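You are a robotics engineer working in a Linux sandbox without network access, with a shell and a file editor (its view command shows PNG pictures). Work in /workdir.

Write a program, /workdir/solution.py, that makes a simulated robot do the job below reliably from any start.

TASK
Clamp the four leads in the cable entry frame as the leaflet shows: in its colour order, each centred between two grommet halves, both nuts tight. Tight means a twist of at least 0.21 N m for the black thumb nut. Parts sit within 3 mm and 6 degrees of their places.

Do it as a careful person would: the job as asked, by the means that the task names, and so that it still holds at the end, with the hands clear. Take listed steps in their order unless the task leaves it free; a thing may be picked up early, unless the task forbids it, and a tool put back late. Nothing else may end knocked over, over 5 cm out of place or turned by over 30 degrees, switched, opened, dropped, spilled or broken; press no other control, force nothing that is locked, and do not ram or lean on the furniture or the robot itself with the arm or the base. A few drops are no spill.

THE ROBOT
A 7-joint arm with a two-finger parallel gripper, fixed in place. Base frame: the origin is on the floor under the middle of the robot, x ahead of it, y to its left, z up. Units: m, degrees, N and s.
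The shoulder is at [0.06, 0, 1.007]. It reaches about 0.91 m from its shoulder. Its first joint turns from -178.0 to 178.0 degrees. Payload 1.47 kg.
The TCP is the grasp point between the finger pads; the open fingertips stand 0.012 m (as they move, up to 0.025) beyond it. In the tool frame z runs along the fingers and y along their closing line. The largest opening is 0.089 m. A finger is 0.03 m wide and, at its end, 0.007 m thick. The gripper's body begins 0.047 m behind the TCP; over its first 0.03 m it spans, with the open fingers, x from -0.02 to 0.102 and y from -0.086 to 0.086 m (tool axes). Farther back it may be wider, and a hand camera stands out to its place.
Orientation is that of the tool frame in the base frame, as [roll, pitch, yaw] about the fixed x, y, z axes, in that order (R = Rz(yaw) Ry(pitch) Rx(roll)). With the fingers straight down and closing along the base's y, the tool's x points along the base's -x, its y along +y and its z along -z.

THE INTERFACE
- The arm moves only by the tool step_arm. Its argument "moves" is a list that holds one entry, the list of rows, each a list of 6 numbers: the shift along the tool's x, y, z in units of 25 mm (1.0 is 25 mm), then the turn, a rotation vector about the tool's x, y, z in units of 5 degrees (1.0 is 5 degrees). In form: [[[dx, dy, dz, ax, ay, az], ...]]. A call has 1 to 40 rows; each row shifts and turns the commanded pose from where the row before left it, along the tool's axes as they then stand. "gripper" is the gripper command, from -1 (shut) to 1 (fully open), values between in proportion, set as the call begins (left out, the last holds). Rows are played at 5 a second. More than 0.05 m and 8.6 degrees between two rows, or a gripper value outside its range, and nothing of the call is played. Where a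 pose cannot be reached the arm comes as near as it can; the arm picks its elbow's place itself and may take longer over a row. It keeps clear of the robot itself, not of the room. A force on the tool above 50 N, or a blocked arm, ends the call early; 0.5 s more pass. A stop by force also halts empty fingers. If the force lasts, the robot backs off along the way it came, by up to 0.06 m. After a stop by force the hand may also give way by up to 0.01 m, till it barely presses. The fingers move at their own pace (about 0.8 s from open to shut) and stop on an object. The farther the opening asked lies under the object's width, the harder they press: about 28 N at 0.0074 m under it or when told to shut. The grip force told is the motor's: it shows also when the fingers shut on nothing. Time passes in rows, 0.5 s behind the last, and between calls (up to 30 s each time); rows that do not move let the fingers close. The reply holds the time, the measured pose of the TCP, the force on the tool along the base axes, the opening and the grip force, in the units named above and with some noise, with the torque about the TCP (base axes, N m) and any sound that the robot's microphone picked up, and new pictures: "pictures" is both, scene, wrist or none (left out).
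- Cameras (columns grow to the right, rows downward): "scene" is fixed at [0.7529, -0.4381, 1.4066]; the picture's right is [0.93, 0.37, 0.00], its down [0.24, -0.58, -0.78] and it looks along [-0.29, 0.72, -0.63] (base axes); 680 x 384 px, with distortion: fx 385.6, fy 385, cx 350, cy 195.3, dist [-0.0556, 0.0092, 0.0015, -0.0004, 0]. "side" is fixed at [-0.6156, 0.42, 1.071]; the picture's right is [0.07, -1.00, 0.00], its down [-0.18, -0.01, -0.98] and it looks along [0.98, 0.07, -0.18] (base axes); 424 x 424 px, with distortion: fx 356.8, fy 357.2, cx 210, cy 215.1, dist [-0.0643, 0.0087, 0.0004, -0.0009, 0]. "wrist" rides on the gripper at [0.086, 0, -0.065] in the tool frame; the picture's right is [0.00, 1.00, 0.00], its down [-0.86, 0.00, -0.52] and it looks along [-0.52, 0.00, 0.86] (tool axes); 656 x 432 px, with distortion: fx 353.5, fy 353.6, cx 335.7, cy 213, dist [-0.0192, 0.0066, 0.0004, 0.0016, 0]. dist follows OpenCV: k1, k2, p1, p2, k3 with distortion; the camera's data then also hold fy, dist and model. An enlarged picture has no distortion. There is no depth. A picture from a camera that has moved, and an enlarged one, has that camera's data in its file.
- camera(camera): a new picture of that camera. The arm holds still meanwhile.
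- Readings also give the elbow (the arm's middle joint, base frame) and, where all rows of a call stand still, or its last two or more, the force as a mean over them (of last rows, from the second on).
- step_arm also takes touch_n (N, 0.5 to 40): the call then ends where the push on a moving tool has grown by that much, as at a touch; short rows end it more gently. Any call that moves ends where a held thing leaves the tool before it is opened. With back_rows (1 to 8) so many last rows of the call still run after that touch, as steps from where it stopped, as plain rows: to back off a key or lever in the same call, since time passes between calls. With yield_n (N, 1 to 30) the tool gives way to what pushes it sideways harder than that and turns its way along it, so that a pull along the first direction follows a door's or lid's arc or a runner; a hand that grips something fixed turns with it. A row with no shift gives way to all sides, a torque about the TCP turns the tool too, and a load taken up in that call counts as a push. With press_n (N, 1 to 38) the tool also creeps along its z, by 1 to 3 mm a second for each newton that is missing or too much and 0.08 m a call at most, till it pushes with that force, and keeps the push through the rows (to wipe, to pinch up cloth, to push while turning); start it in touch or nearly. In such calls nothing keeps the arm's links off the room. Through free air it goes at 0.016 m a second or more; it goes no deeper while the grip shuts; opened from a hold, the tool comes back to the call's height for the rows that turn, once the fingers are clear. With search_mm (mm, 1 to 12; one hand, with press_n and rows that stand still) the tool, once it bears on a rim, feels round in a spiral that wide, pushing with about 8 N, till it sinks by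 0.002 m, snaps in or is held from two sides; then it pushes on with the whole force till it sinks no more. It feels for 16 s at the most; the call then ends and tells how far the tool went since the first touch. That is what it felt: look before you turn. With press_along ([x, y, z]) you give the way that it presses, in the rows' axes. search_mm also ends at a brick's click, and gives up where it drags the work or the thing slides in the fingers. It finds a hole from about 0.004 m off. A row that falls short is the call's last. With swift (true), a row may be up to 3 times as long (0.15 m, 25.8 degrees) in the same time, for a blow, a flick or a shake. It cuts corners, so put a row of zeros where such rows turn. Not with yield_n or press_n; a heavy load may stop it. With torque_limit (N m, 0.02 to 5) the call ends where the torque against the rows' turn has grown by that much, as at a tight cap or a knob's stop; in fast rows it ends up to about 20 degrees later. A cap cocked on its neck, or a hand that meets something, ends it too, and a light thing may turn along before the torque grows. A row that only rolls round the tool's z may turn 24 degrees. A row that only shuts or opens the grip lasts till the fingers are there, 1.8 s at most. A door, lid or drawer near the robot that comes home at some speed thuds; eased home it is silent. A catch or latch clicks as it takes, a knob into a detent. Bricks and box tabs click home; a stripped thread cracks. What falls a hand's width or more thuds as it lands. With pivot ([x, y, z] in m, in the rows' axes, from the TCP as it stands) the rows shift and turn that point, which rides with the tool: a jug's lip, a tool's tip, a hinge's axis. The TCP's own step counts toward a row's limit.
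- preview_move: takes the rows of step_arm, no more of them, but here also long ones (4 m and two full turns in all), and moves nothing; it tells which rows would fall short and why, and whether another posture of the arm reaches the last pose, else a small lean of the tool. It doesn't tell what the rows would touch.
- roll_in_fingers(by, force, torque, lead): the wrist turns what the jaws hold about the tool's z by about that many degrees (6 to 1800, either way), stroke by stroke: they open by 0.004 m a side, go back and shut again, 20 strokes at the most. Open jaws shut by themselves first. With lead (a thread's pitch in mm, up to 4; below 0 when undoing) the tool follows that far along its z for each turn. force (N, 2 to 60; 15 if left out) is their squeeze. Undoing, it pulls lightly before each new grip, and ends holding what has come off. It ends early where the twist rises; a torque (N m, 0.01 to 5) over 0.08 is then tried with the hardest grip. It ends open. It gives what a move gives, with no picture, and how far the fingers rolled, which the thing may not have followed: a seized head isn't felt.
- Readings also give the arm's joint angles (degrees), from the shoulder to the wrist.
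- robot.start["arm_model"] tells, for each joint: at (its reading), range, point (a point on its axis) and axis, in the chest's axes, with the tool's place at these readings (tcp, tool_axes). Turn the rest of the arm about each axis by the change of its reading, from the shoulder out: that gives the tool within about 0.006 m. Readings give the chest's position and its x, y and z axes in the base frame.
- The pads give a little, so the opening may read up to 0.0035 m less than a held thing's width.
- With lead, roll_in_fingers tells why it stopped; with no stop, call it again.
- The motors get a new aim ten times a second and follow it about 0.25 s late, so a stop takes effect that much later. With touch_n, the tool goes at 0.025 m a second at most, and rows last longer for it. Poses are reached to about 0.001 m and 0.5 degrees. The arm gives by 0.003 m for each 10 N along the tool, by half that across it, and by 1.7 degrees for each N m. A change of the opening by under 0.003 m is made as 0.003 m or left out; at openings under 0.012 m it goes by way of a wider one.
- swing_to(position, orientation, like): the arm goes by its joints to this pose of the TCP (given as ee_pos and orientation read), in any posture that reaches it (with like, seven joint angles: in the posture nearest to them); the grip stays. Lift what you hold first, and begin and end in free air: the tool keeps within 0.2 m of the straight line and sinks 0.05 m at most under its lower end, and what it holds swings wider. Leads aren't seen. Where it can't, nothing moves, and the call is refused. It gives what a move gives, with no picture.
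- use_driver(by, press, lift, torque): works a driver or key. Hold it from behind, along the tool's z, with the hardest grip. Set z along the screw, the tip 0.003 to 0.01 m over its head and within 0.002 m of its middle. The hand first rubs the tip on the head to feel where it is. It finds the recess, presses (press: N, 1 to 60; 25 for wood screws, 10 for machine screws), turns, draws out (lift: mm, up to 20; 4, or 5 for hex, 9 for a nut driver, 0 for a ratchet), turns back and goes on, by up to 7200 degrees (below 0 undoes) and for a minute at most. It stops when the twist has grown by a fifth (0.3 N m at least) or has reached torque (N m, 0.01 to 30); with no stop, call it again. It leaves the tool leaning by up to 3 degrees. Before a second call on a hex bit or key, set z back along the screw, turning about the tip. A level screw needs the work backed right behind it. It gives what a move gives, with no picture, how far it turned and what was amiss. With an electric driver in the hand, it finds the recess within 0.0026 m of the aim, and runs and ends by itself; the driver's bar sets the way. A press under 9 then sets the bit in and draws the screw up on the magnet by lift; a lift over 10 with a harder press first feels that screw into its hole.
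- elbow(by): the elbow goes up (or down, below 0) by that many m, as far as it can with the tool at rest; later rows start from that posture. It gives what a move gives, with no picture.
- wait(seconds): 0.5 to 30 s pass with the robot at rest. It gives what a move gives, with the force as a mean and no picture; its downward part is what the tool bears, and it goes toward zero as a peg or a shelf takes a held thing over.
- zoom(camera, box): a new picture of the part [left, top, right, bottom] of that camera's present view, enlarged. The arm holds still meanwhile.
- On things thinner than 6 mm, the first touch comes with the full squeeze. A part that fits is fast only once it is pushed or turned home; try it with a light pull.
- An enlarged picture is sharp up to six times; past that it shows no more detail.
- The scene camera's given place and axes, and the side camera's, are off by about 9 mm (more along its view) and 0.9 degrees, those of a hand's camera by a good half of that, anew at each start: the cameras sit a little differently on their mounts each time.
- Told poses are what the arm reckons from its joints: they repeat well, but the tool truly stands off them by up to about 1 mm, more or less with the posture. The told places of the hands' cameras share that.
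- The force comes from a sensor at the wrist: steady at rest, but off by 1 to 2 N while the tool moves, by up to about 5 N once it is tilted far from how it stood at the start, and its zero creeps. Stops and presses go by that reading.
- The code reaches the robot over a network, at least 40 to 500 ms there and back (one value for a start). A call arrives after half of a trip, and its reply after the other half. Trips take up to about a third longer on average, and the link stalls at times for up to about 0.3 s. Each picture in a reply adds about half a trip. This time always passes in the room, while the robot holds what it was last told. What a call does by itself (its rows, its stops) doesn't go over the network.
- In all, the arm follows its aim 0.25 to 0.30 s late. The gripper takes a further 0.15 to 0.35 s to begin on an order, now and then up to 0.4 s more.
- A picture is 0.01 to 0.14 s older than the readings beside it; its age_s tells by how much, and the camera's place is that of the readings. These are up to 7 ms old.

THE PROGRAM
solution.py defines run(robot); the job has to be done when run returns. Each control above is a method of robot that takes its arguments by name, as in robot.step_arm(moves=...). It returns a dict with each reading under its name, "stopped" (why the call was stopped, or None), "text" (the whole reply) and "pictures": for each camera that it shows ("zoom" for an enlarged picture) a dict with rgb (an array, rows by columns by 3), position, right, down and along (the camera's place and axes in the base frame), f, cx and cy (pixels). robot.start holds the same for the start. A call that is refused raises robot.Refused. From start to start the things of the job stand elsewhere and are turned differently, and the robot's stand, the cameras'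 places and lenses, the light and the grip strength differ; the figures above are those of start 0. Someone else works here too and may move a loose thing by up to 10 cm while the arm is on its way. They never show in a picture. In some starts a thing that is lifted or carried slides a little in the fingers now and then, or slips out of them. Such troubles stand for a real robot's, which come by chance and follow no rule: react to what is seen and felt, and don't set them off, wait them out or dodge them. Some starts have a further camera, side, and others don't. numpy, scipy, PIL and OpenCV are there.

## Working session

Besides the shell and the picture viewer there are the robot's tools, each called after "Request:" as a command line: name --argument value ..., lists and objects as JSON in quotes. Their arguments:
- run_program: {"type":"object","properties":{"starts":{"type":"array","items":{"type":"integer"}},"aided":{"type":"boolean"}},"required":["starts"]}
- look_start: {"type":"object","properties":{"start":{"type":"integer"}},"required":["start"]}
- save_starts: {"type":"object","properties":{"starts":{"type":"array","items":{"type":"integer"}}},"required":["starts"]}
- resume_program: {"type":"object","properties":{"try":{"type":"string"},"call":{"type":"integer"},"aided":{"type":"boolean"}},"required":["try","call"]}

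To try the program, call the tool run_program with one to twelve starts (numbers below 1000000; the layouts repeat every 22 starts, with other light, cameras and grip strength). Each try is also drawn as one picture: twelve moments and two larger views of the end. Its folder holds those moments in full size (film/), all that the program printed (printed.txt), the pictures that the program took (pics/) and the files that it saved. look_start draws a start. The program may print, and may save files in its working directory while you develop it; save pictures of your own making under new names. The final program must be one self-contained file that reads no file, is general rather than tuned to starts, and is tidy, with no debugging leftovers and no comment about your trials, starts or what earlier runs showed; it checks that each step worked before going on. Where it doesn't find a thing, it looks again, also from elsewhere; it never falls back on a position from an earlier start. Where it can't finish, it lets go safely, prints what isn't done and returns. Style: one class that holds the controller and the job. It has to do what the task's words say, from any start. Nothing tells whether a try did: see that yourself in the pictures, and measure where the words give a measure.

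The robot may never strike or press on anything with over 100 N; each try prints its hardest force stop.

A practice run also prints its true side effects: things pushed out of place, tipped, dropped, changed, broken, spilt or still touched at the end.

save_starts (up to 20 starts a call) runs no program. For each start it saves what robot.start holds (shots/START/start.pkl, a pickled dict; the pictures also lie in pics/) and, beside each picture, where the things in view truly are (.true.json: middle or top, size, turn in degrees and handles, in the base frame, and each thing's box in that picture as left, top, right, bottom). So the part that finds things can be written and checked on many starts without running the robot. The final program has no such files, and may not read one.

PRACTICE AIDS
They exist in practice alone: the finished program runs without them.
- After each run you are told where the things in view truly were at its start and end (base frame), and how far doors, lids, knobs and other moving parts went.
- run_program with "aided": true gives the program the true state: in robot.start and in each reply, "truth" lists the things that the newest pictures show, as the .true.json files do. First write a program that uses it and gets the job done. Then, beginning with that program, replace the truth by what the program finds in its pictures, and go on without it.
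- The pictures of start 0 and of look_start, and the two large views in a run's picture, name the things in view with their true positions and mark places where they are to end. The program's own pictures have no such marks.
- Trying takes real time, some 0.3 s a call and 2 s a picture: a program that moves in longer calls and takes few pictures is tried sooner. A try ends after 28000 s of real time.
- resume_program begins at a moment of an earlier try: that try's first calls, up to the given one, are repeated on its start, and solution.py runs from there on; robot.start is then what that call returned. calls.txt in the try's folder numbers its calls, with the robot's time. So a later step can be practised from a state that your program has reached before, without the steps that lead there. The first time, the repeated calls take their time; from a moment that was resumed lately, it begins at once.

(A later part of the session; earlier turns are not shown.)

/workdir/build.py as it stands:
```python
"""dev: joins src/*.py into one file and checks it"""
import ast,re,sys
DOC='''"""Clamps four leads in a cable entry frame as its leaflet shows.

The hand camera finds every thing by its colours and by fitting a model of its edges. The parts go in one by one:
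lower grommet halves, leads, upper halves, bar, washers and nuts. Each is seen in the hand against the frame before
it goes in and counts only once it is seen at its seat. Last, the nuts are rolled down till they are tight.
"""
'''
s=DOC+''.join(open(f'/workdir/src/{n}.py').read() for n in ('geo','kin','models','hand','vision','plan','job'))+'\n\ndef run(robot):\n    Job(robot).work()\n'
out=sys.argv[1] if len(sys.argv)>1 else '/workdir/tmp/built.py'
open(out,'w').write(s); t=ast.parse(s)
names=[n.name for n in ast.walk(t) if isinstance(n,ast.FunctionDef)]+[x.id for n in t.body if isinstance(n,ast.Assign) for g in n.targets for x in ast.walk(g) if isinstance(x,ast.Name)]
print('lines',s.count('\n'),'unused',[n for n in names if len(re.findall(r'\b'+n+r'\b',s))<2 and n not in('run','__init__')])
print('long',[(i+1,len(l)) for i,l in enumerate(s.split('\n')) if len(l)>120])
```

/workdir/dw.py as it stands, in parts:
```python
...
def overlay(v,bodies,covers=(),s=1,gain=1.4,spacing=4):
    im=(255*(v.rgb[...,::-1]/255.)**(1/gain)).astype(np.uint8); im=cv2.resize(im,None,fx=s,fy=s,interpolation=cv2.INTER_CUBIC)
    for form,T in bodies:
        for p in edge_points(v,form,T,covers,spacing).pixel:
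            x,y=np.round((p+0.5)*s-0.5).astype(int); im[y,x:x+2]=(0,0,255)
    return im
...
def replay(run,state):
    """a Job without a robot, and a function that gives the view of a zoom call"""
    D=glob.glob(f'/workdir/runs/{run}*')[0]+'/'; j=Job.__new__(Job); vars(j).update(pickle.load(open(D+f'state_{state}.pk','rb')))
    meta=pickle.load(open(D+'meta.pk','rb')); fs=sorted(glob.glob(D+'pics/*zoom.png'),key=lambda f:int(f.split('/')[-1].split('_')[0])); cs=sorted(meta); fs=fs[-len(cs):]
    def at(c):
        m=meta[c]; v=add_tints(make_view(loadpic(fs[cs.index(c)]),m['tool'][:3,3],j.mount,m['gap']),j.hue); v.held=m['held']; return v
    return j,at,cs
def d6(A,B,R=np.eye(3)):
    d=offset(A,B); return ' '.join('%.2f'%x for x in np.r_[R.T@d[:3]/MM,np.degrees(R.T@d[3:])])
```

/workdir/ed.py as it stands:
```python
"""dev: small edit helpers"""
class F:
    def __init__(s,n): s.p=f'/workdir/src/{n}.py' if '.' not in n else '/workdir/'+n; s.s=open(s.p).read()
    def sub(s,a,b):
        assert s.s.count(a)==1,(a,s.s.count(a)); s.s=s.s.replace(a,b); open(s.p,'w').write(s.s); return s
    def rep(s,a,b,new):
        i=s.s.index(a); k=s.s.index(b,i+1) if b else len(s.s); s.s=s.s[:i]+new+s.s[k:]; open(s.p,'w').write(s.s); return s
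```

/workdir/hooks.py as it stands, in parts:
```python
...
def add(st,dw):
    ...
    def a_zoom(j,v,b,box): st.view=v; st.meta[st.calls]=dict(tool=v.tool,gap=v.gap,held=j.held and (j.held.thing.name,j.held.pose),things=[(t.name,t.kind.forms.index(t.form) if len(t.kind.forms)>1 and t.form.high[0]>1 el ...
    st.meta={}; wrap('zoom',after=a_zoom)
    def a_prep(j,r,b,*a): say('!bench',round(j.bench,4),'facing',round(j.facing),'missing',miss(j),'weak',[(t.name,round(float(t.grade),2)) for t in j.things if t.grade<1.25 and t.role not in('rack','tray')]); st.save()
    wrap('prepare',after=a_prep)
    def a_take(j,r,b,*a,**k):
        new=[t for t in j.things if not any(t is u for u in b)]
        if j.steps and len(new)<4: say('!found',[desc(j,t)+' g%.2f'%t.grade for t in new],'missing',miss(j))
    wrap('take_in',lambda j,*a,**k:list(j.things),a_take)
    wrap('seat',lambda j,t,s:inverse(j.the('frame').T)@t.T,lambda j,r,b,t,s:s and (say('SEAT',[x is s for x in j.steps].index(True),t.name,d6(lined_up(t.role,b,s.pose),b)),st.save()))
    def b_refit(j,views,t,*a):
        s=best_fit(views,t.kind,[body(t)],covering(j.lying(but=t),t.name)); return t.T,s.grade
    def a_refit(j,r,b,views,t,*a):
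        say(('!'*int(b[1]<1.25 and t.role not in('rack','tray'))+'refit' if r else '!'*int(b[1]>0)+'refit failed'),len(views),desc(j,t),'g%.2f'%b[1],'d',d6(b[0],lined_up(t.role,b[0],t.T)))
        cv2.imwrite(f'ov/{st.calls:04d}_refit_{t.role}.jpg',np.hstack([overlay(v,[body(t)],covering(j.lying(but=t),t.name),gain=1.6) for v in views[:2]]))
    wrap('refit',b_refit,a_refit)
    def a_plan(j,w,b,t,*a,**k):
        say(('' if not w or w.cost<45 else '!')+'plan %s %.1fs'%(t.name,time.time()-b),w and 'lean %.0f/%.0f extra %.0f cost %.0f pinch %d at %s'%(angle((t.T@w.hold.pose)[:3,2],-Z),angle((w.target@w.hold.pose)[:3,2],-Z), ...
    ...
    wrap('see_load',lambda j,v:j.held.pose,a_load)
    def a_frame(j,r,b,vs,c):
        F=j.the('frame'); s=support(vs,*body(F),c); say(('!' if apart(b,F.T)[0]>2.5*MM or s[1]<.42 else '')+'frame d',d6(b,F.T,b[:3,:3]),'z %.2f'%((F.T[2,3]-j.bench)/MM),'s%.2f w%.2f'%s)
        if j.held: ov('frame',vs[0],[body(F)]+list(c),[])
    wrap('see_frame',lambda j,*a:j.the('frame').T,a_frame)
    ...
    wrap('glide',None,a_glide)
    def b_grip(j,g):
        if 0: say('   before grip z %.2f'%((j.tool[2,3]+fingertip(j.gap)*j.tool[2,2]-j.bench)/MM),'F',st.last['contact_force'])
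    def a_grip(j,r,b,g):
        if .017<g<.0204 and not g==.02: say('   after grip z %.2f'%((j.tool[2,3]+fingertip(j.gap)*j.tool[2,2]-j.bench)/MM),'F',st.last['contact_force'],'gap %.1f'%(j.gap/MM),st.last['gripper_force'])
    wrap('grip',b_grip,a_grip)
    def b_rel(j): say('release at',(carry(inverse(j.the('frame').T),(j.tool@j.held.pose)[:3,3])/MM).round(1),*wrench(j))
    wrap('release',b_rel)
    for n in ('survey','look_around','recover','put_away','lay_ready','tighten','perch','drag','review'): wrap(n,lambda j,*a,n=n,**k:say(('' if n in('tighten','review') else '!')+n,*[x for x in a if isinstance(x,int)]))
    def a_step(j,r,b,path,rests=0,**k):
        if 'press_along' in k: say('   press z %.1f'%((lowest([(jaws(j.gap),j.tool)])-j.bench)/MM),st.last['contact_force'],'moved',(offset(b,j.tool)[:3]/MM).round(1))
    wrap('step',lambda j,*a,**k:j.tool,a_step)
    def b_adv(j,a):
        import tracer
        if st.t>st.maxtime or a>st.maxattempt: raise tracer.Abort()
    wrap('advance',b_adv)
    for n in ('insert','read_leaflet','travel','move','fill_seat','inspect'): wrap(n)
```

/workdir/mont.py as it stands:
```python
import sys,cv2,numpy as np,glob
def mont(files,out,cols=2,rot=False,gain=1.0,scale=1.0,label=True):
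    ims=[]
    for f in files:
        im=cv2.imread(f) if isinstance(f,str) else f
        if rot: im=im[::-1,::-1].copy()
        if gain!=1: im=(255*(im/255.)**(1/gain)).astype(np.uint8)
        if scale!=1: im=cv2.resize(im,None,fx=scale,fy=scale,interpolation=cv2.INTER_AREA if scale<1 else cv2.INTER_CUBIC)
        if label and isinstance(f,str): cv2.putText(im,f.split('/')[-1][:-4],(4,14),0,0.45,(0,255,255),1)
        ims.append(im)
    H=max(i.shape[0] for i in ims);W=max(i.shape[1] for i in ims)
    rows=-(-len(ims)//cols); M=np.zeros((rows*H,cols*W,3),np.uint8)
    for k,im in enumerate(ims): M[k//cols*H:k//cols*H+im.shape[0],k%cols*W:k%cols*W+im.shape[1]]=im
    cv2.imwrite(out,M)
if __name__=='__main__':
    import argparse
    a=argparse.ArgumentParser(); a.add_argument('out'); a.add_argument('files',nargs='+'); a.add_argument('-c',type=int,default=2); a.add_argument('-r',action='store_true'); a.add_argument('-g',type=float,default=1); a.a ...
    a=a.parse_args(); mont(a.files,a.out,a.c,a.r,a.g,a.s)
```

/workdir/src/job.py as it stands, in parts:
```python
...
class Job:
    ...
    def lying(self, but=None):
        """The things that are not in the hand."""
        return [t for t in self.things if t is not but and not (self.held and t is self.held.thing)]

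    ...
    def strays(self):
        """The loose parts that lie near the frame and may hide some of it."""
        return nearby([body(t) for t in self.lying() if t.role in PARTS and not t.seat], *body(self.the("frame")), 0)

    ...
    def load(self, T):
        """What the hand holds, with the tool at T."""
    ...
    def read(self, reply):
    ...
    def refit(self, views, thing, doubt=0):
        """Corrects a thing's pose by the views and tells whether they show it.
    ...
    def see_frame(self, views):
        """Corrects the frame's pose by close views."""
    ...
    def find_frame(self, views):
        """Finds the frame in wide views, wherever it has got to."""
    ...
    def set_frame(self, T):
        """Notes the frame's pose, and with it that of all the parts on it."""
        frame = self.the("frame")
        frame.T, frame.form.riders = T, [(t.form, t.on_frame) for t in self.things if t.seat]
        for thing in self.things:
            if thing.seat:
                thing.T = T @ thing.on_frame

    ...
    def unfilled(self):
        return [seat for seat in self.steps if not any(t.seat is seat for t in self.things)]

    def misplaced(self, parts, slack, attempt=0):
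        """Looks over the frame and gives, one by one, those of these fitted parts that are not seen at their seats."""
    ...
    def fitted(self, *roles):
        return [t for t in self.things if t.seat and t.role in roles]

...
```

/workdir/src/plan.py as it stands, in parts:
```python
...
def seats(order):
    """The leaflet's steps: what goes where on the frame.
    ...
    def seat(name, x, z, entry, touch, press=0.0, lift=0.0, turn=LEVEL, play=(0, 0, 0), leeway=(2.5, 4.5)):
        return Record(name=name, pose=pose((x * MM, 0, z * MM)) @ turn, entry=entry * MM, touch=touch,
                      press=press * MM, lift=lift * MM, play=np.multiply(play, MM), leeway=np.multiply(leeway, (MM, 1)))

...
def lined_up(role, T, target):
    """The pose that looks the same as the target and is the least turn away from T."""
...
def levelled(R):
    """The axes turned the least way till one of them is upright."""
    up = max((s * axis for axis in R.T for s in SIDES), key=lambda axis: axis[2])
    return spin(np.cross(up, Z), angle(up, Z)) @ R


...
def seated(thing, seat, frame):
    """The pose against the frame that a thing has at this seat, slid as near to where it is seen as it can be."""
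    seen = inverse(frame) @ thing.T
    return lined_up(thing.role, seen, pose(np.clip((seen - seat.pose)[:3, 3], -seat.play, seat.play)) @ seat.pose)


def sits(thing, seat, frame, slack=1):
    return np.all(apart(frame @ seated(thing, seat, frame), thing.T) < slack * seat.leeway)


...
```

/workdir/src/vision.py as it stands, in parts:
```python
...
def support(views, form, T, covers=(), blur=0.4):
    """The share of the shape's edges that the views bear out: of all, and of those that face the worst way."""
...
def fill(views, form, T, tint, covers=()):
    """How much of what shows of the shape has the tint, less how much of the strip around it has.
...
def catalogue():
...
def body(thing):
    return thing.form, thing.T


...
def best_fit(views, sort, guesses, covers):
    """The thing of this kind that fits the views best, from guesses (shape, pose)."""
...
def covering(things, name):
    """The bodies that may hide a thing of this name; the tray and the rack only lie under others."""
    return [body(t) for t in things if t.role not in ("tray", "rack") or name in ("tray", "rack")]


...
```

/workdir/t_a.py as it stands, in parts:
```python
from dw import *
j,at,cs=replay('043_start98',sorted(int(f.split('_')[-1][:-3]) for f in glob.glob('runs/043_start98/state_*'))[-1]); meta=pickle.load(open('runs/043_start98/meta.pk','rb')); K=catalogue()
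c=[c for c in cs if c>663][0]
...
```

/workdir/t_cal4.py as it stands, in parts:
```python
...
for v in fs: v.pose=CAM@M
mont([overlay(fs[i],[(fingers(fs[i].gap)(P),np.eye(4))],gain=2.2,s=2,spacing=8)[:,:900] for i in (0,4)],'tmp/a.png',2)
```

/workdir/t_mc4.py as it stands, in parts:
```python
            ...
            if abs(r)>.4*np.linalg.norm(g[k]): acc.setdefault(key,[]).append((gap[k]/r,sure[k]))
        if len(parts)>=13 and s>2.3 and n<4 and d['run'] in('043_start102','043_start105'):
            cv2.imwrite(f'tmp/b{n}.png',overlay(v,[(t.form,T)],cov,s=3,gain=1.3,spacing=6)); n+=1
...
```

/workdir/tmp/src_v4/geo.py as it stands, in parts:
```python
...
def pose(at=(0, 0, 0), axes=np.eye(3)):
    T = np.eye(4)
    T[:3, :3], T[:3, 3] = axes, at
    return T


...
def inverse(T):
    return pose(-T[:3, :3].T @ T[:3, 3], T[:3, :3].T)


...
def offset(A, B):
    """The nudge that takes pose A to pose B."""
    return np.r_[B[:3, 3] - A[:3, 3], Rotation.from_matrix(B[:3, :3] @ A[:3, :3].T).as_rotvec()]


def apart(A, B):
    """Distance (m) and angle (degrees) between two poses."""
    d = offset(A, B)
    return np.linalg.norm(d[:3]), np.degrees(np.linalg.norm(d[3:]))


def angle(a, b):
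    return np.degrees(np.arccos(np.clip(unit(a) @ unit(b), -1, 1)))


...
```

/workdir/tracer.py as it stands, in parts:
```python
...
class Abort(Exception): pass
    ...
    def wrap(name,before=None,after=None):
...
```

```bash
cd /workdir && python3 - <<'E'
from ed import F
F('hooks.py').sub('def a_frame(j,r,b,vs,c):\n        F=j.the(\'frame\');','def a_frame(j,r,b,vs):\n        c=j.strays(); F=j.the(\'frame\');').sub("ov('frame',vs[0],[body(F)]+list(c),[])","(setattr(vs[0],'covers',vs[0].covers[:1]),ov('frame',vs[0],[body(F)]+j.load(vs[0].tool),[]))").sub("'perch','drag','review')","'perch','drag','review','centre')").sub("def a_prep(j,r,b,*a)","def a_prep(j,r,b,*a)")
F('hooks.py').sub("s and (say('SEAT'","s and (say('SEAT' if not b_[0] else 'reseat'").sub("wrap('seat',lambda j,t,s:inverse(j.the('frame').T)@t.T,","b_=[0]\n    wrap('seat',lambda j,t,s:(b_.__setitem__(0,t.seat),inverse(j.the('frame').T)@t.T)[1],")
E
cat >> dw.py <<'E'
def laststate(run): return max(int(f.split('_')[-1][:-3]) for f in glob.glob(f'/workdir/runs/{run}/state_*.pk'))
def jobat(run,c,cache={}):
    """a Job (no robot) with the things as they were believed at zoom call c"""
    if run not in cache: cache[run]=(*replay(run,laststate(run)),pickle.load(open(f'/workdir/runs/{run}/meta.pk','rb')))
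    j,at,cs,meta=cache[run]; K=j.kinds=catalogue(); j.held=None
    j.steps=seats([(j.steps[4+i].name,j.steps[i].name) for i in range(4)])
    j.things=[Record(kind=K[n],name=n,role=K[n].role,form=K[n].forms[i],T=T,seat=None,was=s,grade=1.5) for n,i,T,s in meta[c]['things']]
    for t in [t for t in j.things if t.was]:
        t.seat=min((s for s in j.steps if s.name==t.name),key=lambda s:apart(j.the('frame').T@s.pose,t.T)[0]); t.on_frame=seated(t,t.seat,j.the('frame').T)
    j.set_frame(j.the('frame').T); return j,at,cs
E
cat > t_rs.py <<'E'
from dw import *
import re
for run in sys.argv[1:]:
    log=open(f'runs/{run}/log.txt').read()
    for c,n in re.findall(r'^c(\d+) t\d+ !?refit (?:failed )?(\d) bar r\d+ a\S+ z6\d',log,re.M):
        c=int(c); j,at,cs=jobat(run,c); vs=[at(x) for x in cs[cs.index(c)+1-int(n):cs.index(c)+1]]; bar=j.the('bar'); F=j.the('frame')
        if bar.seat:
            j.look_twice=lambda *a:vs; parts=j.fitted('lead','bar','nut'); o=[]
            sj=Job.seat; j.seat=lambda t,s:(o.append('%s %s;'%(t.role[0],(offset(lined_up(t.role,t.T,F.T@s.pose),t.T)[:3]@F.T[:3,:3]/MM).round(1))),sj(j,t,s))
            print(run,c,'FINAL',[t.name for t in j.misplaced(parts,1.2)],*o); del j.seat; continue
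        if n=='1': bar.T=lined_up('bar',bar.T,F.T@j.steps[12].pose)
        try: j.see_frame(vs)
        except RuntimeError as e: print(run,c,e); continue
        g=best_fit(vs,bar.kind,[body(bar)],covering(j.lying(but=bar),'bar')).grade
        print(run,c,n,j.refit(vs,bar),'g%.2f'%g,sits(bar,j.steps[12],F.T),d6(lined_up('bar',bar.T,F.T@j.steps[12].pose),bar.T,F.T[:3,:3]))
E
cd runs; R=$(ls -d 043_*); cd ..; (./py t_rs.py $(echo $R | cut -d' ' -f1-6) > tmp/o1 2>&1 & ./py t_rs.py $(echo $R | cut -d' ' -f7-12) > tmp/o2 2>&1; wait); cat tmp/o1 tmp/o2 | sed 's/043_start//; s/  */ /g'
```

```text
100 528 1 True g1.66 True -0.23 -0.24 0.65 -6.34 0.41 0.35
100 535 2 True g1.68 True 0.83 0.01 0.20 0.63 0.06 0.20
100 771 FINAL [] l [ 0.2 -2.3 -0.4]; l [ 0.6 -0.2 -0.2]; l [ 0.4 -0.9 -0.4]; l [ 0.2 -1.5 -0.2]; b [ 0.5 0.1 -0.5]; n [-0.3 0. 0.4]; n [0.5 0. 0.4];
102 529 1 True g1.60 True -0.22 0.59 0.44 2.82 0.73 0.09
102 799 FINAL [] l [ 0. -2. -0.7]; l [-0.1 0.5 -1. ]; l [ 0.5 -0.4 -0.5]; l [-0.1 -0.6 -0.6]; b [-0.2 0.6 0.7]; n [-0.2 0.1 -0.3]; n [-0.1 -0.2 -1.3];
103 512 1 True g1.59 True 0.03 -0.10 0.47 -0.36 0.39 -0.26
103 733 FINAL [] l [-0.1 -0.6 -0.7]; l [ 0.2 -1.4 -0.5]; l [ 0.6 -0.3 -0.8]; l [ 0.1 -0.6 -0.4]; b [ 0.3 -0.3 -0.7]; n [ 0.3 -0.1 -0.1]; n [ 0.1 0.1 -0.3];
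104 623 1 True g1.49 True 0.12 0.92 -0.21 0.58 -0.09 -0.04
104 630 2 True g1.57 True -0.54 0.83 1.28 -2.10 0.31 0.13
105 593 1 True g1.70 True 0.04 -0.29 1.03 -1.53 0.42 0.24
105 874 FINAL [] l [ 0.5 0.8 -0.8]; l [ 0.2 -1.1 -0.7]; l [ 0.7 -0.3 -0.6]; l [ 0.1 -0.2 -0.5]; b [-1.3 0.1 3.1]; n [ 0.5 -0.1 -0.1]; n [-0.6 -0. 0.7];
109 707 1 True g1.70 True 0.25 -0.07 0.55 -1.24 0.16 0.07
109 714 2 True g1.65 True 1.10 0.36 0.21 -1.21 -0.04 -0.01
109 932 FINAL ['nut'] l [0.5 0.7 0.3]; l [0.2 0.8 0.4]; l [0. 0.7 0.2]; b [1.4 0.2 1. ]; n [ 0. -0.1 0.4]; l [0.5 0.5 0.2];
89 515 1 True g1.67 True -0.34 0.15 0.34 -0.94 0.87 0.28
89 522 2 True g1.70 True 0.01 0.37 1.05 0.23 0.33 0.33
89 806 FINAL [] l [ 0.4 1.1 -0.5]; l [ 0.1 -0.6 -1. ]; l [-0.1 0.1 -0.5]; l [-0.2 -0.3 -0.5]; b [-0.2 0.2 -0.7]; n [-0. 0. 0.]; n [ 0.5 -0.1 0.2];
91 692 1 True g1.72 True -0.24 0.15 1.32 -6.94 -0.06 -0.10
91 1155 FINAL [] l [ 0.1 -0.4 -0.6]; l [-0.2 0.4 -0. ]; l [-0.3 1.1 0.1]; l [-0.3 0.4 -0.3]; b [-0.6 0.7 0.1]; n [ 0.6 -0.7 1.5]; n [-1.1 -0.7 1.7];
93 570 1 True g1.63 True 0.17 -0.43 0.04 -1.85 1.48 -0.14
93 577 2 True g1.60 True 0.07 -0.46 -0.60 1.47 -0.01 -0.21
93 963 FINAL [] l [ 0.2 -0.8 -0.9]; l [-0. 0.1 -0.8]; l [ 0.3 -1.3 -1.3]; l [ 0.3 0.2 -0.9]; b [ 0.4 -0.4 -0.6]; n [-0.1 -0. -1.2]; n [ 0.8 -0. -2.1];
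95 676 1 True g1.68 True 0.08 -0.93 1.11 -4.35 -0.67 0.01
95 683 2 True g1.67 True 0.40 -0.96 -0.02 -2.67 -0.11 0.13
95 707 1 True g1.65 True 0.10 0.09 1.04 -0.50 -0.54 -0.20
95 1331 FINAL [] l [-0.3 1.2 0.9]; l [-0.7 1.4 0. ]; l [-0.8 -1.8 0.5]; l [-0.6 1. -0.5]; b [0.8 0.3 1.6]; n [-0.9 0.2 -1. ]; n [-0.4 -0. 0.8];
96 597 1 True g1.70 True -0.18 0.15 0.69 1.66 0.37 0.45
96 604 2 True g1.67 True -0.92 -0.06 1.29 1.33 0.25 0.42
96 630 1 True g1.67 True -0.82 0.03 0.67 0.57 0.45 0.30
96 637 2 True g1.67 True -0.14 0.02 1.24 -1.09 0.39 0.19
96 662 1 True g1.67 True 0.13 0.10 1.12 -2.66 0.35 -0.20
98 515 1 True g1.63 True -0.38 -0.19 1.15 1.81 0.52 -0.38
98 522 2 True g1.29 False 2.79 -0.49 4.16 4.73 -0.12 -0.25
98 548 1 True g1.66 True -0.88 -0.12 1.30 -0.28 0.67 0.09
98 555 2 True g1.62 True -0.41 0.24 0.58 2.45 0.21 0.09
98 581 1 True g1.65 True -0.44 -0.03 2.57 4.23 -0.06 -0.17
```

```bash
cd /workdir && cat > t_a.py <<'E'
from dw import *
ims=[]
for run,c,role in (('043_start105',874,'bar'),('043_start109',932,'nut'),('043_start98',522,'bar')):
    j,at,cs=jobat(run,c); vs=[at(x) for x in cs[cs.index(c)-1:cs.index(c)+1]]; j.find_frame(vs)
    th=[t for t in j.things if t.role==role]
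    for t in th:
        cov=covering(j.lying(but=t),t.name); s=best_fit(vs,t.kind,[body(t)],cov); print(run,s.grade,support(vs,*body(s),cov),d6(lined_up(role,s.T,t.T),s.T),[round(fill([v],*body(s),'neutral' if role=='nut' else 'grey',cov),2) for v in vs]); t.T=s.T
    ims.append(np.hstack([overlay(v,[body(t) for t in th],gain=1.3) for v in vs]))
cv2.imwrite('tmp/a.png',np.vstack(ims))
E
./py t_a.py
```

```text
043_start105 1.3239999650474321 (np.float64(0.397792221330986), np.float64(0.38114923161482833)) 0.31 1.29 3.13 -0.20 -2.31 0.22 [np.float64(0.89), np.float64(0.96)]
043_start109 0.8846292814329377 (np.float64(0.6119151630466214), np.float64(0.4089945802112163)) -0.47 1.51 -0.25 -17.51 8.07 0.00 [np.float64(0.29), np.float64(-0.01)]
043_start109 1.5982377828601848 (np.float64(0.6303645449714609), np.float64(0.598618757824566)) 0.05 -0.02 -0.34 0.83 -5.50 0.00 [np.float64(0.96), np.float64(0.96)]
043_start98 1.2827896987092928 (np.float64(0.3514309140905683), np.float64(0.3409766602198415)) -2.48 -1.47 0.75 -0.85 -1.08 0.07 [np.float64(0.96), np.float64(0.91)]
```

View /workdir/tmp/a.png

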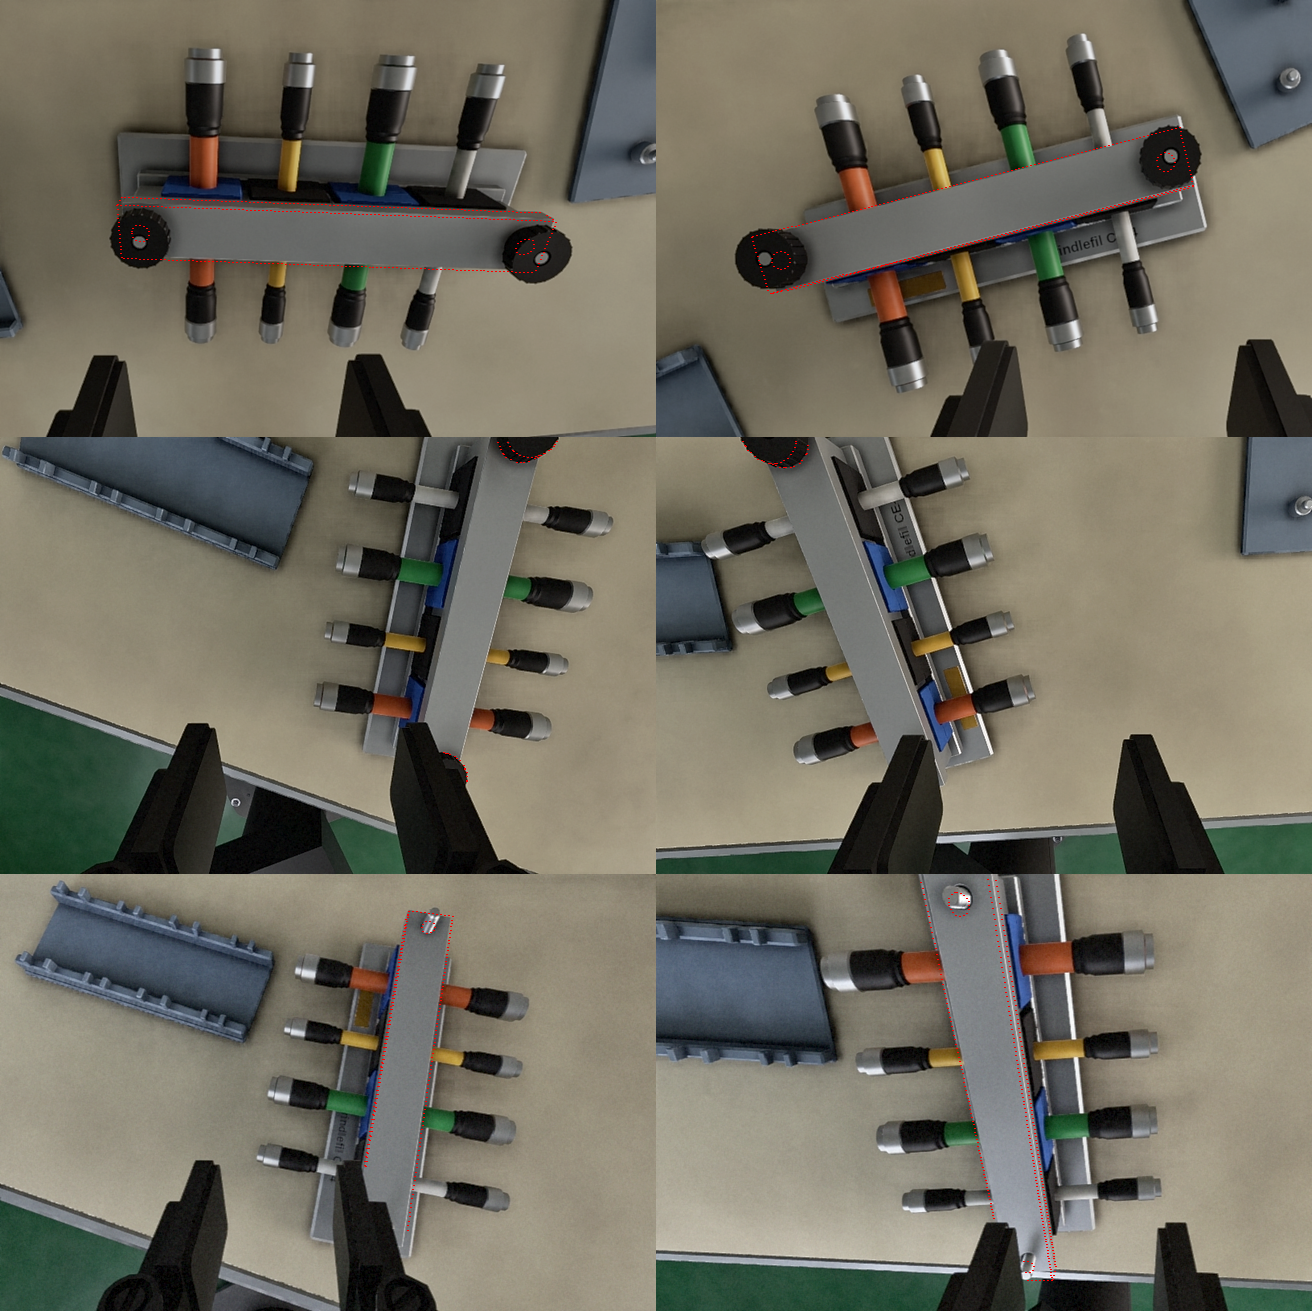

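```bash
cd /workdir && python3 - <<'E'
from ed import F
j=F('job')
j.sub('''        guesses = [body(thing), (thing.form, pose(thing.T[:3, 3], levelled(thing.T[:3, :3])))]
        seen = best_fit(views, thing.kind, guesses, covers)
''','''        frame = self.the("frame").T
        poses = [frame @ seated(thing, seat, frame) for seat in self.unfilled()
                 if seat.name == thing.name and sits(thing, seat, frame, 3)]
        poses += [thing.T, pose(thing.T[:3, 3], levelled(thing.T[:3, :3]))]
        seen = best_fit(views, thing.kind, [(thing.form, T) for T in poses], covers)
''')
j.sub('''                undone = [f"the {t.name} may be out of place" for t in self.misplaced(self.fitted("lead", "bar", "nut"), 1.6)]
''','''                undone = [f"the {t.name} is not seen in its place" for t in self.misplaced(self.fitted("lead"), 1.2)]
                undone += [f"the {t.name} is off centre" for t in self.fitted("lead") if off_centre(t) > 3 * MM]
''')
j.sub("if abs(t.on_frame[1, 3]) > CENTRED","if off_centre(t) > CENTRED")
F('plan').sub('''def arm_clearance''','''def off_centre(lead):
    return abs(lead.on_frame[1, 3])


def arm_clearance''')
E
./py t_rs.py 043_start98 | sed 's/043_start//; s/  */ /g'; cat t_find.py | head -40
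```

```text
98 515 1 True g1.63 True -0.38 -0.17 1.15 2.02 0.51 -0.39
98 522 2 True g1.29 True 0.84 -0.54 2.23 4.58 0.24 -0.33
98 548 1 True g1.66 True -0.88 -0.12 1.30 -0.28 0.67 0.09
98 555 2 True g1.62 True -0.46 0.25 0.54 2.46 0.21 0.09
98 581 1 True g1.65 True -0.45 -0.03 2.59 4.21 -0.05 -0.17
from dw import *
for s in [int(a) for a in sys.argv[1:]] or range(22):
    vs=survey(s); t0=time.time(); mid=np.array([0.06,0,0])+spin(Z,HEAD[s])@[0.5,0,0]
    things=search(vs,[],0.74,mid,0.68)
    def d(t): return '%s r%.0f z%.0f t%.0f'%(t.name[:2],100*np.linalg.norm(t.T[:2,3]-[.06,0]),(t.T[2,3]-.74)*1e3,angle(t.T[:3,2],Z))
    print(s,'%.0fs'%(time.time()-t0),'missing',[n for n in catalogue() if missing(things,n)],'weak',[(t.name,round(float(t.grade),2)) for t in things if t.grade<(1 if t.role=='rack' else 1.27)],'up',[int(sum(t.T[2,2]>0 for t in things if t.name==n)) for n in('blue half','black half')],'|'.join(d(t) for t in things if t.role in('bar','nut','washer')),'thick',''.join(sorted(t.name[0] for t in things if t.role=='lead' and t.form.high[0]>.009)),flush=True)
    pickle.dump([(t.name,0 if t.form is catalogue()[t.name].forms[0] else 1,t.T) for t in things],open(f'tmp/things{s}.pk','wb'))
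```

```bash
cd /workdir && cat > t_a.py <<'E'
from dw import *
import re
for run in sys.argv[1:]:
    log=open(f'runs/{run}/log.txt').read()
    for c in [int(c) for c in re.findall(r'^c(\d+) t\d+ !?(?:find_frame|refit 2 bar r\d+ a\S+ z6)',log,re.M)][:2]:
        j,at,cs=jobat(run,c); vs=[at(x) for x in cs[cs.index(c)-1:cs.index(c)+1]]; F=j.the('frame'); cov=j.strays()
        Ts=[fit([v],F.form,F.T,(3,3,3,1,1,2),(3,)+FINER,cov) for v in vs]
        print(run[9:],c,*['[%s] s%.2f'%(d6(F.T,T,F.T[:3,:3]),support([v],F.form,T,cov)[1]) for v,T in zip(vs,Ts)],'age',[round(float(angle(v.pose[:3,2],-Z))) for v in vs])
E
cd runs; R=$(ls -d 043_*); cd ..; (./py t_a.py $(echo $R | cut -d' ' -f1-6) > tmp/o1 2>&1 & ./py t_a.py $(echo $R | cut -d' ' -f7-12) > tmp/o2 2>&1; wait); cat tmp/o1 tmp/o2
```

```text
100 115 [-0.25 -0.41 0.24 -0.08 -0.01 0.02] s0.60 [-0.06 -0.21 0.26 0.05 -0.07 0.03] s0.63 age [11, 11]
100 136 [0.22 0.01 0.13 -0.17 0.03 0.00] s0.62 [-0.11 0.45 0.21 0.15 0.01 -0.03] s0.70 age [28, 11]
102 118 [-0.42 0.30 0.22 0.06 -0.17 -0.01] s0.59 [-0.08 0.92 0.82 0.09 -0.21 0.02] s0.61 age [12, 12]
102 139 [-0.07 -0.23 0.06 -0.14 0.11 0.00] s0.61 [0.27 0.11 0.71 0.12 -0.10 0.03] s0.60 age [28, 14]
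103 480 [-0.90 0.68 0.11 0.15 0.07 0.05] s0.68 [-0.46 0.44 -0.25 -0.03 0.13 -0.06] s0.61 age [10, 28]
103 733 [-0.44 -0.01 0.61 0.65 0.42 0.11] s0.68 [0.32 -0.51 0.70 -0.43 0.49 -0.23] s0.66 age [10, 29]
104 319 [0.74 0.03 -0.20 -0.15 -0.27 0.11] s0.63 [0.53 0.19 0.25 0.08 0.02 0.10] s0.63 age [28, 10]
104 591 [0.39 0.45 -0.11 0.08 0.08 0.01] s0.62 [0.39 0.70 -0.28 0.06 -0.27 -0.10] s0.62 age [12, 12]
105 373 [-0.09 -0.11 0.18 0.08 0.11 0.02] s0.58 [0.03 -0.15 -0.04 0.07 -0.01 0.01] s0.58 age [12, 12]
105 394 [-0.20 -0.04 0.14 0.02 0.15 0.07] s0.56 [-0.32 -0.00 0.08 0.01 0.00 0.01] s0.62 age [2, 28]
109 251 [0.15 -0.32 0.08 0.02 0.03 0.03] s0.60 [0.31 0.22 0.48 0.27 -0.25 -0.05] s0.67 age [3, 29]
109 532 [0.02 -0.17 -0.10 0.04 0.15 0.02] s0.65 [0.22 -0.06 0.15 0.16 -0.28 0.03] s0.67 age [3, 29]
89 482 [-0.70 0.64 0.11 0.22 0.07 0.12] s0.66 [-0.83 -0.02 0.10 -0.16 0.19 -0.01] s0.66 age [10, 28]
89 522 [-0.30 0.00 -0.67 -0.12 0.07 0.05] s0.57 [-0.54 0.31 0.32 0.23 0.15 0.02] s0.72 age [28, 10]
91 368 [0.16 0.11 -0.33 0.11 -0.10 0.05] s0.59 [0.30 0.01 0.45 0.05 0.06 0.03] s0.60 age [13, 13]
91 389 [0.18 0.27 -0.08 0.16 -0.14 -0.02] s0.59 [0.20 -0.12 0.06 0.09 0.07 0.01] s0.60 age [15, 28]
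93 523 [-1.03 0.85 0.19 0.45 0.25 0.08] s0.63 [-0.28 0.80 -0.32 0.18 -0.02 0.02] s0.61 age [10, 29]
93 577 [-1.82 0.78 1.64 0.30 0.67 -0.13] s0.52 [-0.23 1.01 0.88 0.19 0.10 0.01] s0.64 age [29, 10]
95 553 [0.00 0.00 0.00 0.00 0.00 0.00] s0.00 [0.00 0.00 0.00 0.00 0.00 0.00] s0.00 age [11, 11]
95 638 [0.60 0.07 -0.05 0.07 -0.62 0.18] s0.55 [0.63 -0.66 0.29 -0.12 -0.05 0.12] s0.61 age [13, 13]
96 565 [-0.03 -0.31 -0.85 -0.18 -0.16 0.02] s0.67 [-0.38 -0.05 -0.13 -0.06 0.02 0.03] s0.59 age [14, 14]
96 604 [-0.10 -0.14 -0.38 0.36 0.21 0.06] s0.66 [-0.07 0.12 -0.06 -0.09 0.27 -0.00] s0.63 age [29, 15]
98 483 [-0.61 -0.23 -0.48 -0.09 0.27 0.05] s0.60 [-0.81 -0.22 -0.08 -0.08 0.12 0.01] s0.58 age [11, 11]
98 522 [-0.73 -1.00 0.08 -0.25 -0.05 0.00] s0.58 [-1.25 -0.13 0.53 -0.11 0.51 -0.07] s0.57 age [11, 28]
```

```bash
cd /workdir && grep -n "does not go in" runs/043_start95/log.txt; awk '/does not go in/{exit} {a[NR]=$0} END{for(i=NR-48;i<=NR;i++)print a[i]}' runs/043_start95/log.txt | grep -v STOP | cut -c1-120; grep -B6 -A1 "not well in" runs/043_start91/log.txt | cut -c1-130
```

```text
374:c973 t1587 !TROUBLE insert the nut does not go in
c868 t1426    at [100.6   0.2  84. ] F [-0.1 -0.1  0.1] M [ 17.  13. -10.]
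c873 t1434    at [102.    0.5  84.7] F [-0.1  0.3  0.3] M [-36.  -2.   0.]
c878 t1442 release at [100.1  -0.3  77.3] F [-0.2  0.2  0.5] M [-49. -42. -10.]
c882 t1447 frame d 0.02 -0.01 0.22 0.00 -0.05 -0.00 z -0.01 s0.64 w0.57
c882 t1447 refit 1 washer r51 a9 z68.9 t1 g1.63 d -0.04 -0.40 -0.12 -0.31 -0.70 -0.00
c882 t1447 SEAT 14 washer -0.14 -0.35 -0.42 -0.53 -0.50 -0.00
c889 t1458 refit failed 2 tray r59 a-36 z0.0 t0 g0.00 d 0.00 0.00 0.00 0.00 0.00 0.00
c889 t1458 refit 2 nut r63 a-43 z14.5 t0 g1.50 d -1.06 0.26 1.66 0.83 -1.12 -0.00
c889 t1458 refit 2 nut r59 a-39 z14.7 t1 g1.59 d -1.88 0.57 2.60 -4.25 15.13 0.16
c889 t1458 plan nut 0.1s lean 1/0 extra 12 cost 11 pinch 0 at [ 0.  0. -6.]
c898 t1475 picked d -0.09 0.74 -0.46 -0.37 -0.68 -0.00 gap 29.5
c902 t1481 load nut -0.66 0.02 0.25 -0.38 -0.68 -0.05 s0.60 w0.52 gap 29.5
c902 t1481 frame d 0.59 -0.75 -0.05 0.02 0.02 -0.03 z -0.05 s0.64 w0.57
c905 t1484 load nut -0.04 0.02 0.06 0.76 -0.15 -0.04 s0.63 w0.57 gap 29.5
c905 t1484 frame d -0.08 -0.01 -0.10 -0.01 0.01 0.07 z -0.15 s0.67 w0.61
c907 t1488    at [-100.4   -0.2   92.4] F [ 0.3 -0.1  0.4] M [12. 33. 10.]
c912 t1496    at [-101.9    0.3   91.5] F [-0.8  0.7  0.6] M [-76.  18. -20.]
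c916 t1500 load nut -0.02 -0.01 -0.02 0.01 -0.13 -0.03 s0.59 w0.53 gap 29.5
c916 t1500 frame d 0.01 -0.11 0.13 -0.01 0.00 -0.03 z -0.02 s0.66 w0.61
c921 t1508    at [-100.3    0.5   92.1] F [-0.3 -0.1  1.7] M [ 47.  29. -20.]
c926 t1517    at [-100.4    0.3   92. ] F [-0.4 -0.5  0.6] M [ 97. -60. -10.]
c929 t1522    at [-100.2    0.3   92. ] F [0.2 0.  0.1] M [16. 20.  0.]
c932 t1526    at [-101.4   -0.3   91.6] F [-0.4  0.3  0.7] M [  1. -22.  10.]
c936 t1529 load nut -0.06 -0.07 -0.02 0.01 -1.44 -0.12 s0.60 w0.52 gap 29.5
c936 t1529 frame d 0.14 0.22 0.05 0.01 -0.00 0.04 z 0.03 s0.67 w0.62
c941 t1538    at [-100.    -1.    91.8] F [-0.3  0.   1.1] M [ 15. -22. -10.]
c946 t1547    at [-100.7    0.2   91.7] F [-0.  -0.3  0.1] M [ 53. -17.  20.]
c951 t1554    at [-101.    -0.5   91.9] F [-0.2  0.3  0.8] M [-57. -28.   0.]
c955 t1558 load nut 0.13 0.06 -0.21 0.06 -0.01 0.11 s0.58 w0.53 gap 29.5
c955 t1558 frame d -0.19 -0.03 -0.16 -0.02 0.00 -0.02 z -0.13 s0.67 w0.62
c957 t1562    at [-99.8  -0.4  92.4] F [ 0.4 -0.   0.2] M [ 11.  36. -10.]
c962 t1570    at [-101.8   -0.2   91.3] F [-0.4  0.1  0.3] M [29. -8.  0.]
c967 t1578    at [-100.9    1.4   91.8] F [ 0.  -0.2  0.1] M [26.  3. -0.]
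c972 t1586    at [-100.7   -1.    91.8] F [-0.1  0.5  0.4] M [-98. -45.  20.]

c915 t1442 refit failed 2 tray r59 a-36 z-0.4 t0 g0.00 d 0.00 0.00 0.00 0.00 0.00 0.00
c915 t1442 refit 2 nut r61 a-32 z11.4 t180 g1.39 d 2.06 -2.77 -1.83 -1.12 -0.51 0.00
c915 t1442 plan nut 62.5s None
c915 t1442 !lay_ready
c915 t1442 !plan nut 34.4s lean 24/67 extra 12 cost 88 pinch 0 at [7.9 2.1 0. ]
c923 t1487 !STOP step_arm stopped in row 1: the held thing left the tool
c923 t1487 !TROUBLE pick the nut is not well in the hand
c923 t1487 !recover 1
--
c934 t1502 find_frame d -0.07 -0.25 -0.05 0.00 -0.02 -0.14
c940 t1511 refit failed 2 tray r59 a-36 z-0.4 t0 g0.00 d 0.00 0.00 0.00 0.00 0.00 0.00
c940 t1511 !refit 2 nut r62 a-32 z11.2 t180 g0.93 d 3.60 -7.38 0.53 -0.00 0.20 0.00
c940 t1511 plan nut 72.5s None
c940 t1511 !lay_ready
c940 t1511 !plan nut 53.4s lean 24/66 extra 12 cost 112 pinch 0 at [ 7.   0.  -1.6]
c948 t1557 !TROUBLE pick the nut is not well in the hand
c948 t1557 !recover 2
```

```bash
cd /workdir && cat solution.py && python3 build.py
```

```text
import sys; sys.path.insert(0,'/workdir')
import tracer
def run(robot):
    tracer.go(robot,maxtrouble=12,maxtime=3300,maxattempt=10)
lines 1941 unused []
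long [(458, 122), (743, 125), (819, 126), (858, 121), (1608, 121), (1679, 123), (1694, 122), (1721, 121), (1731, 122), (1802, 127)]
```

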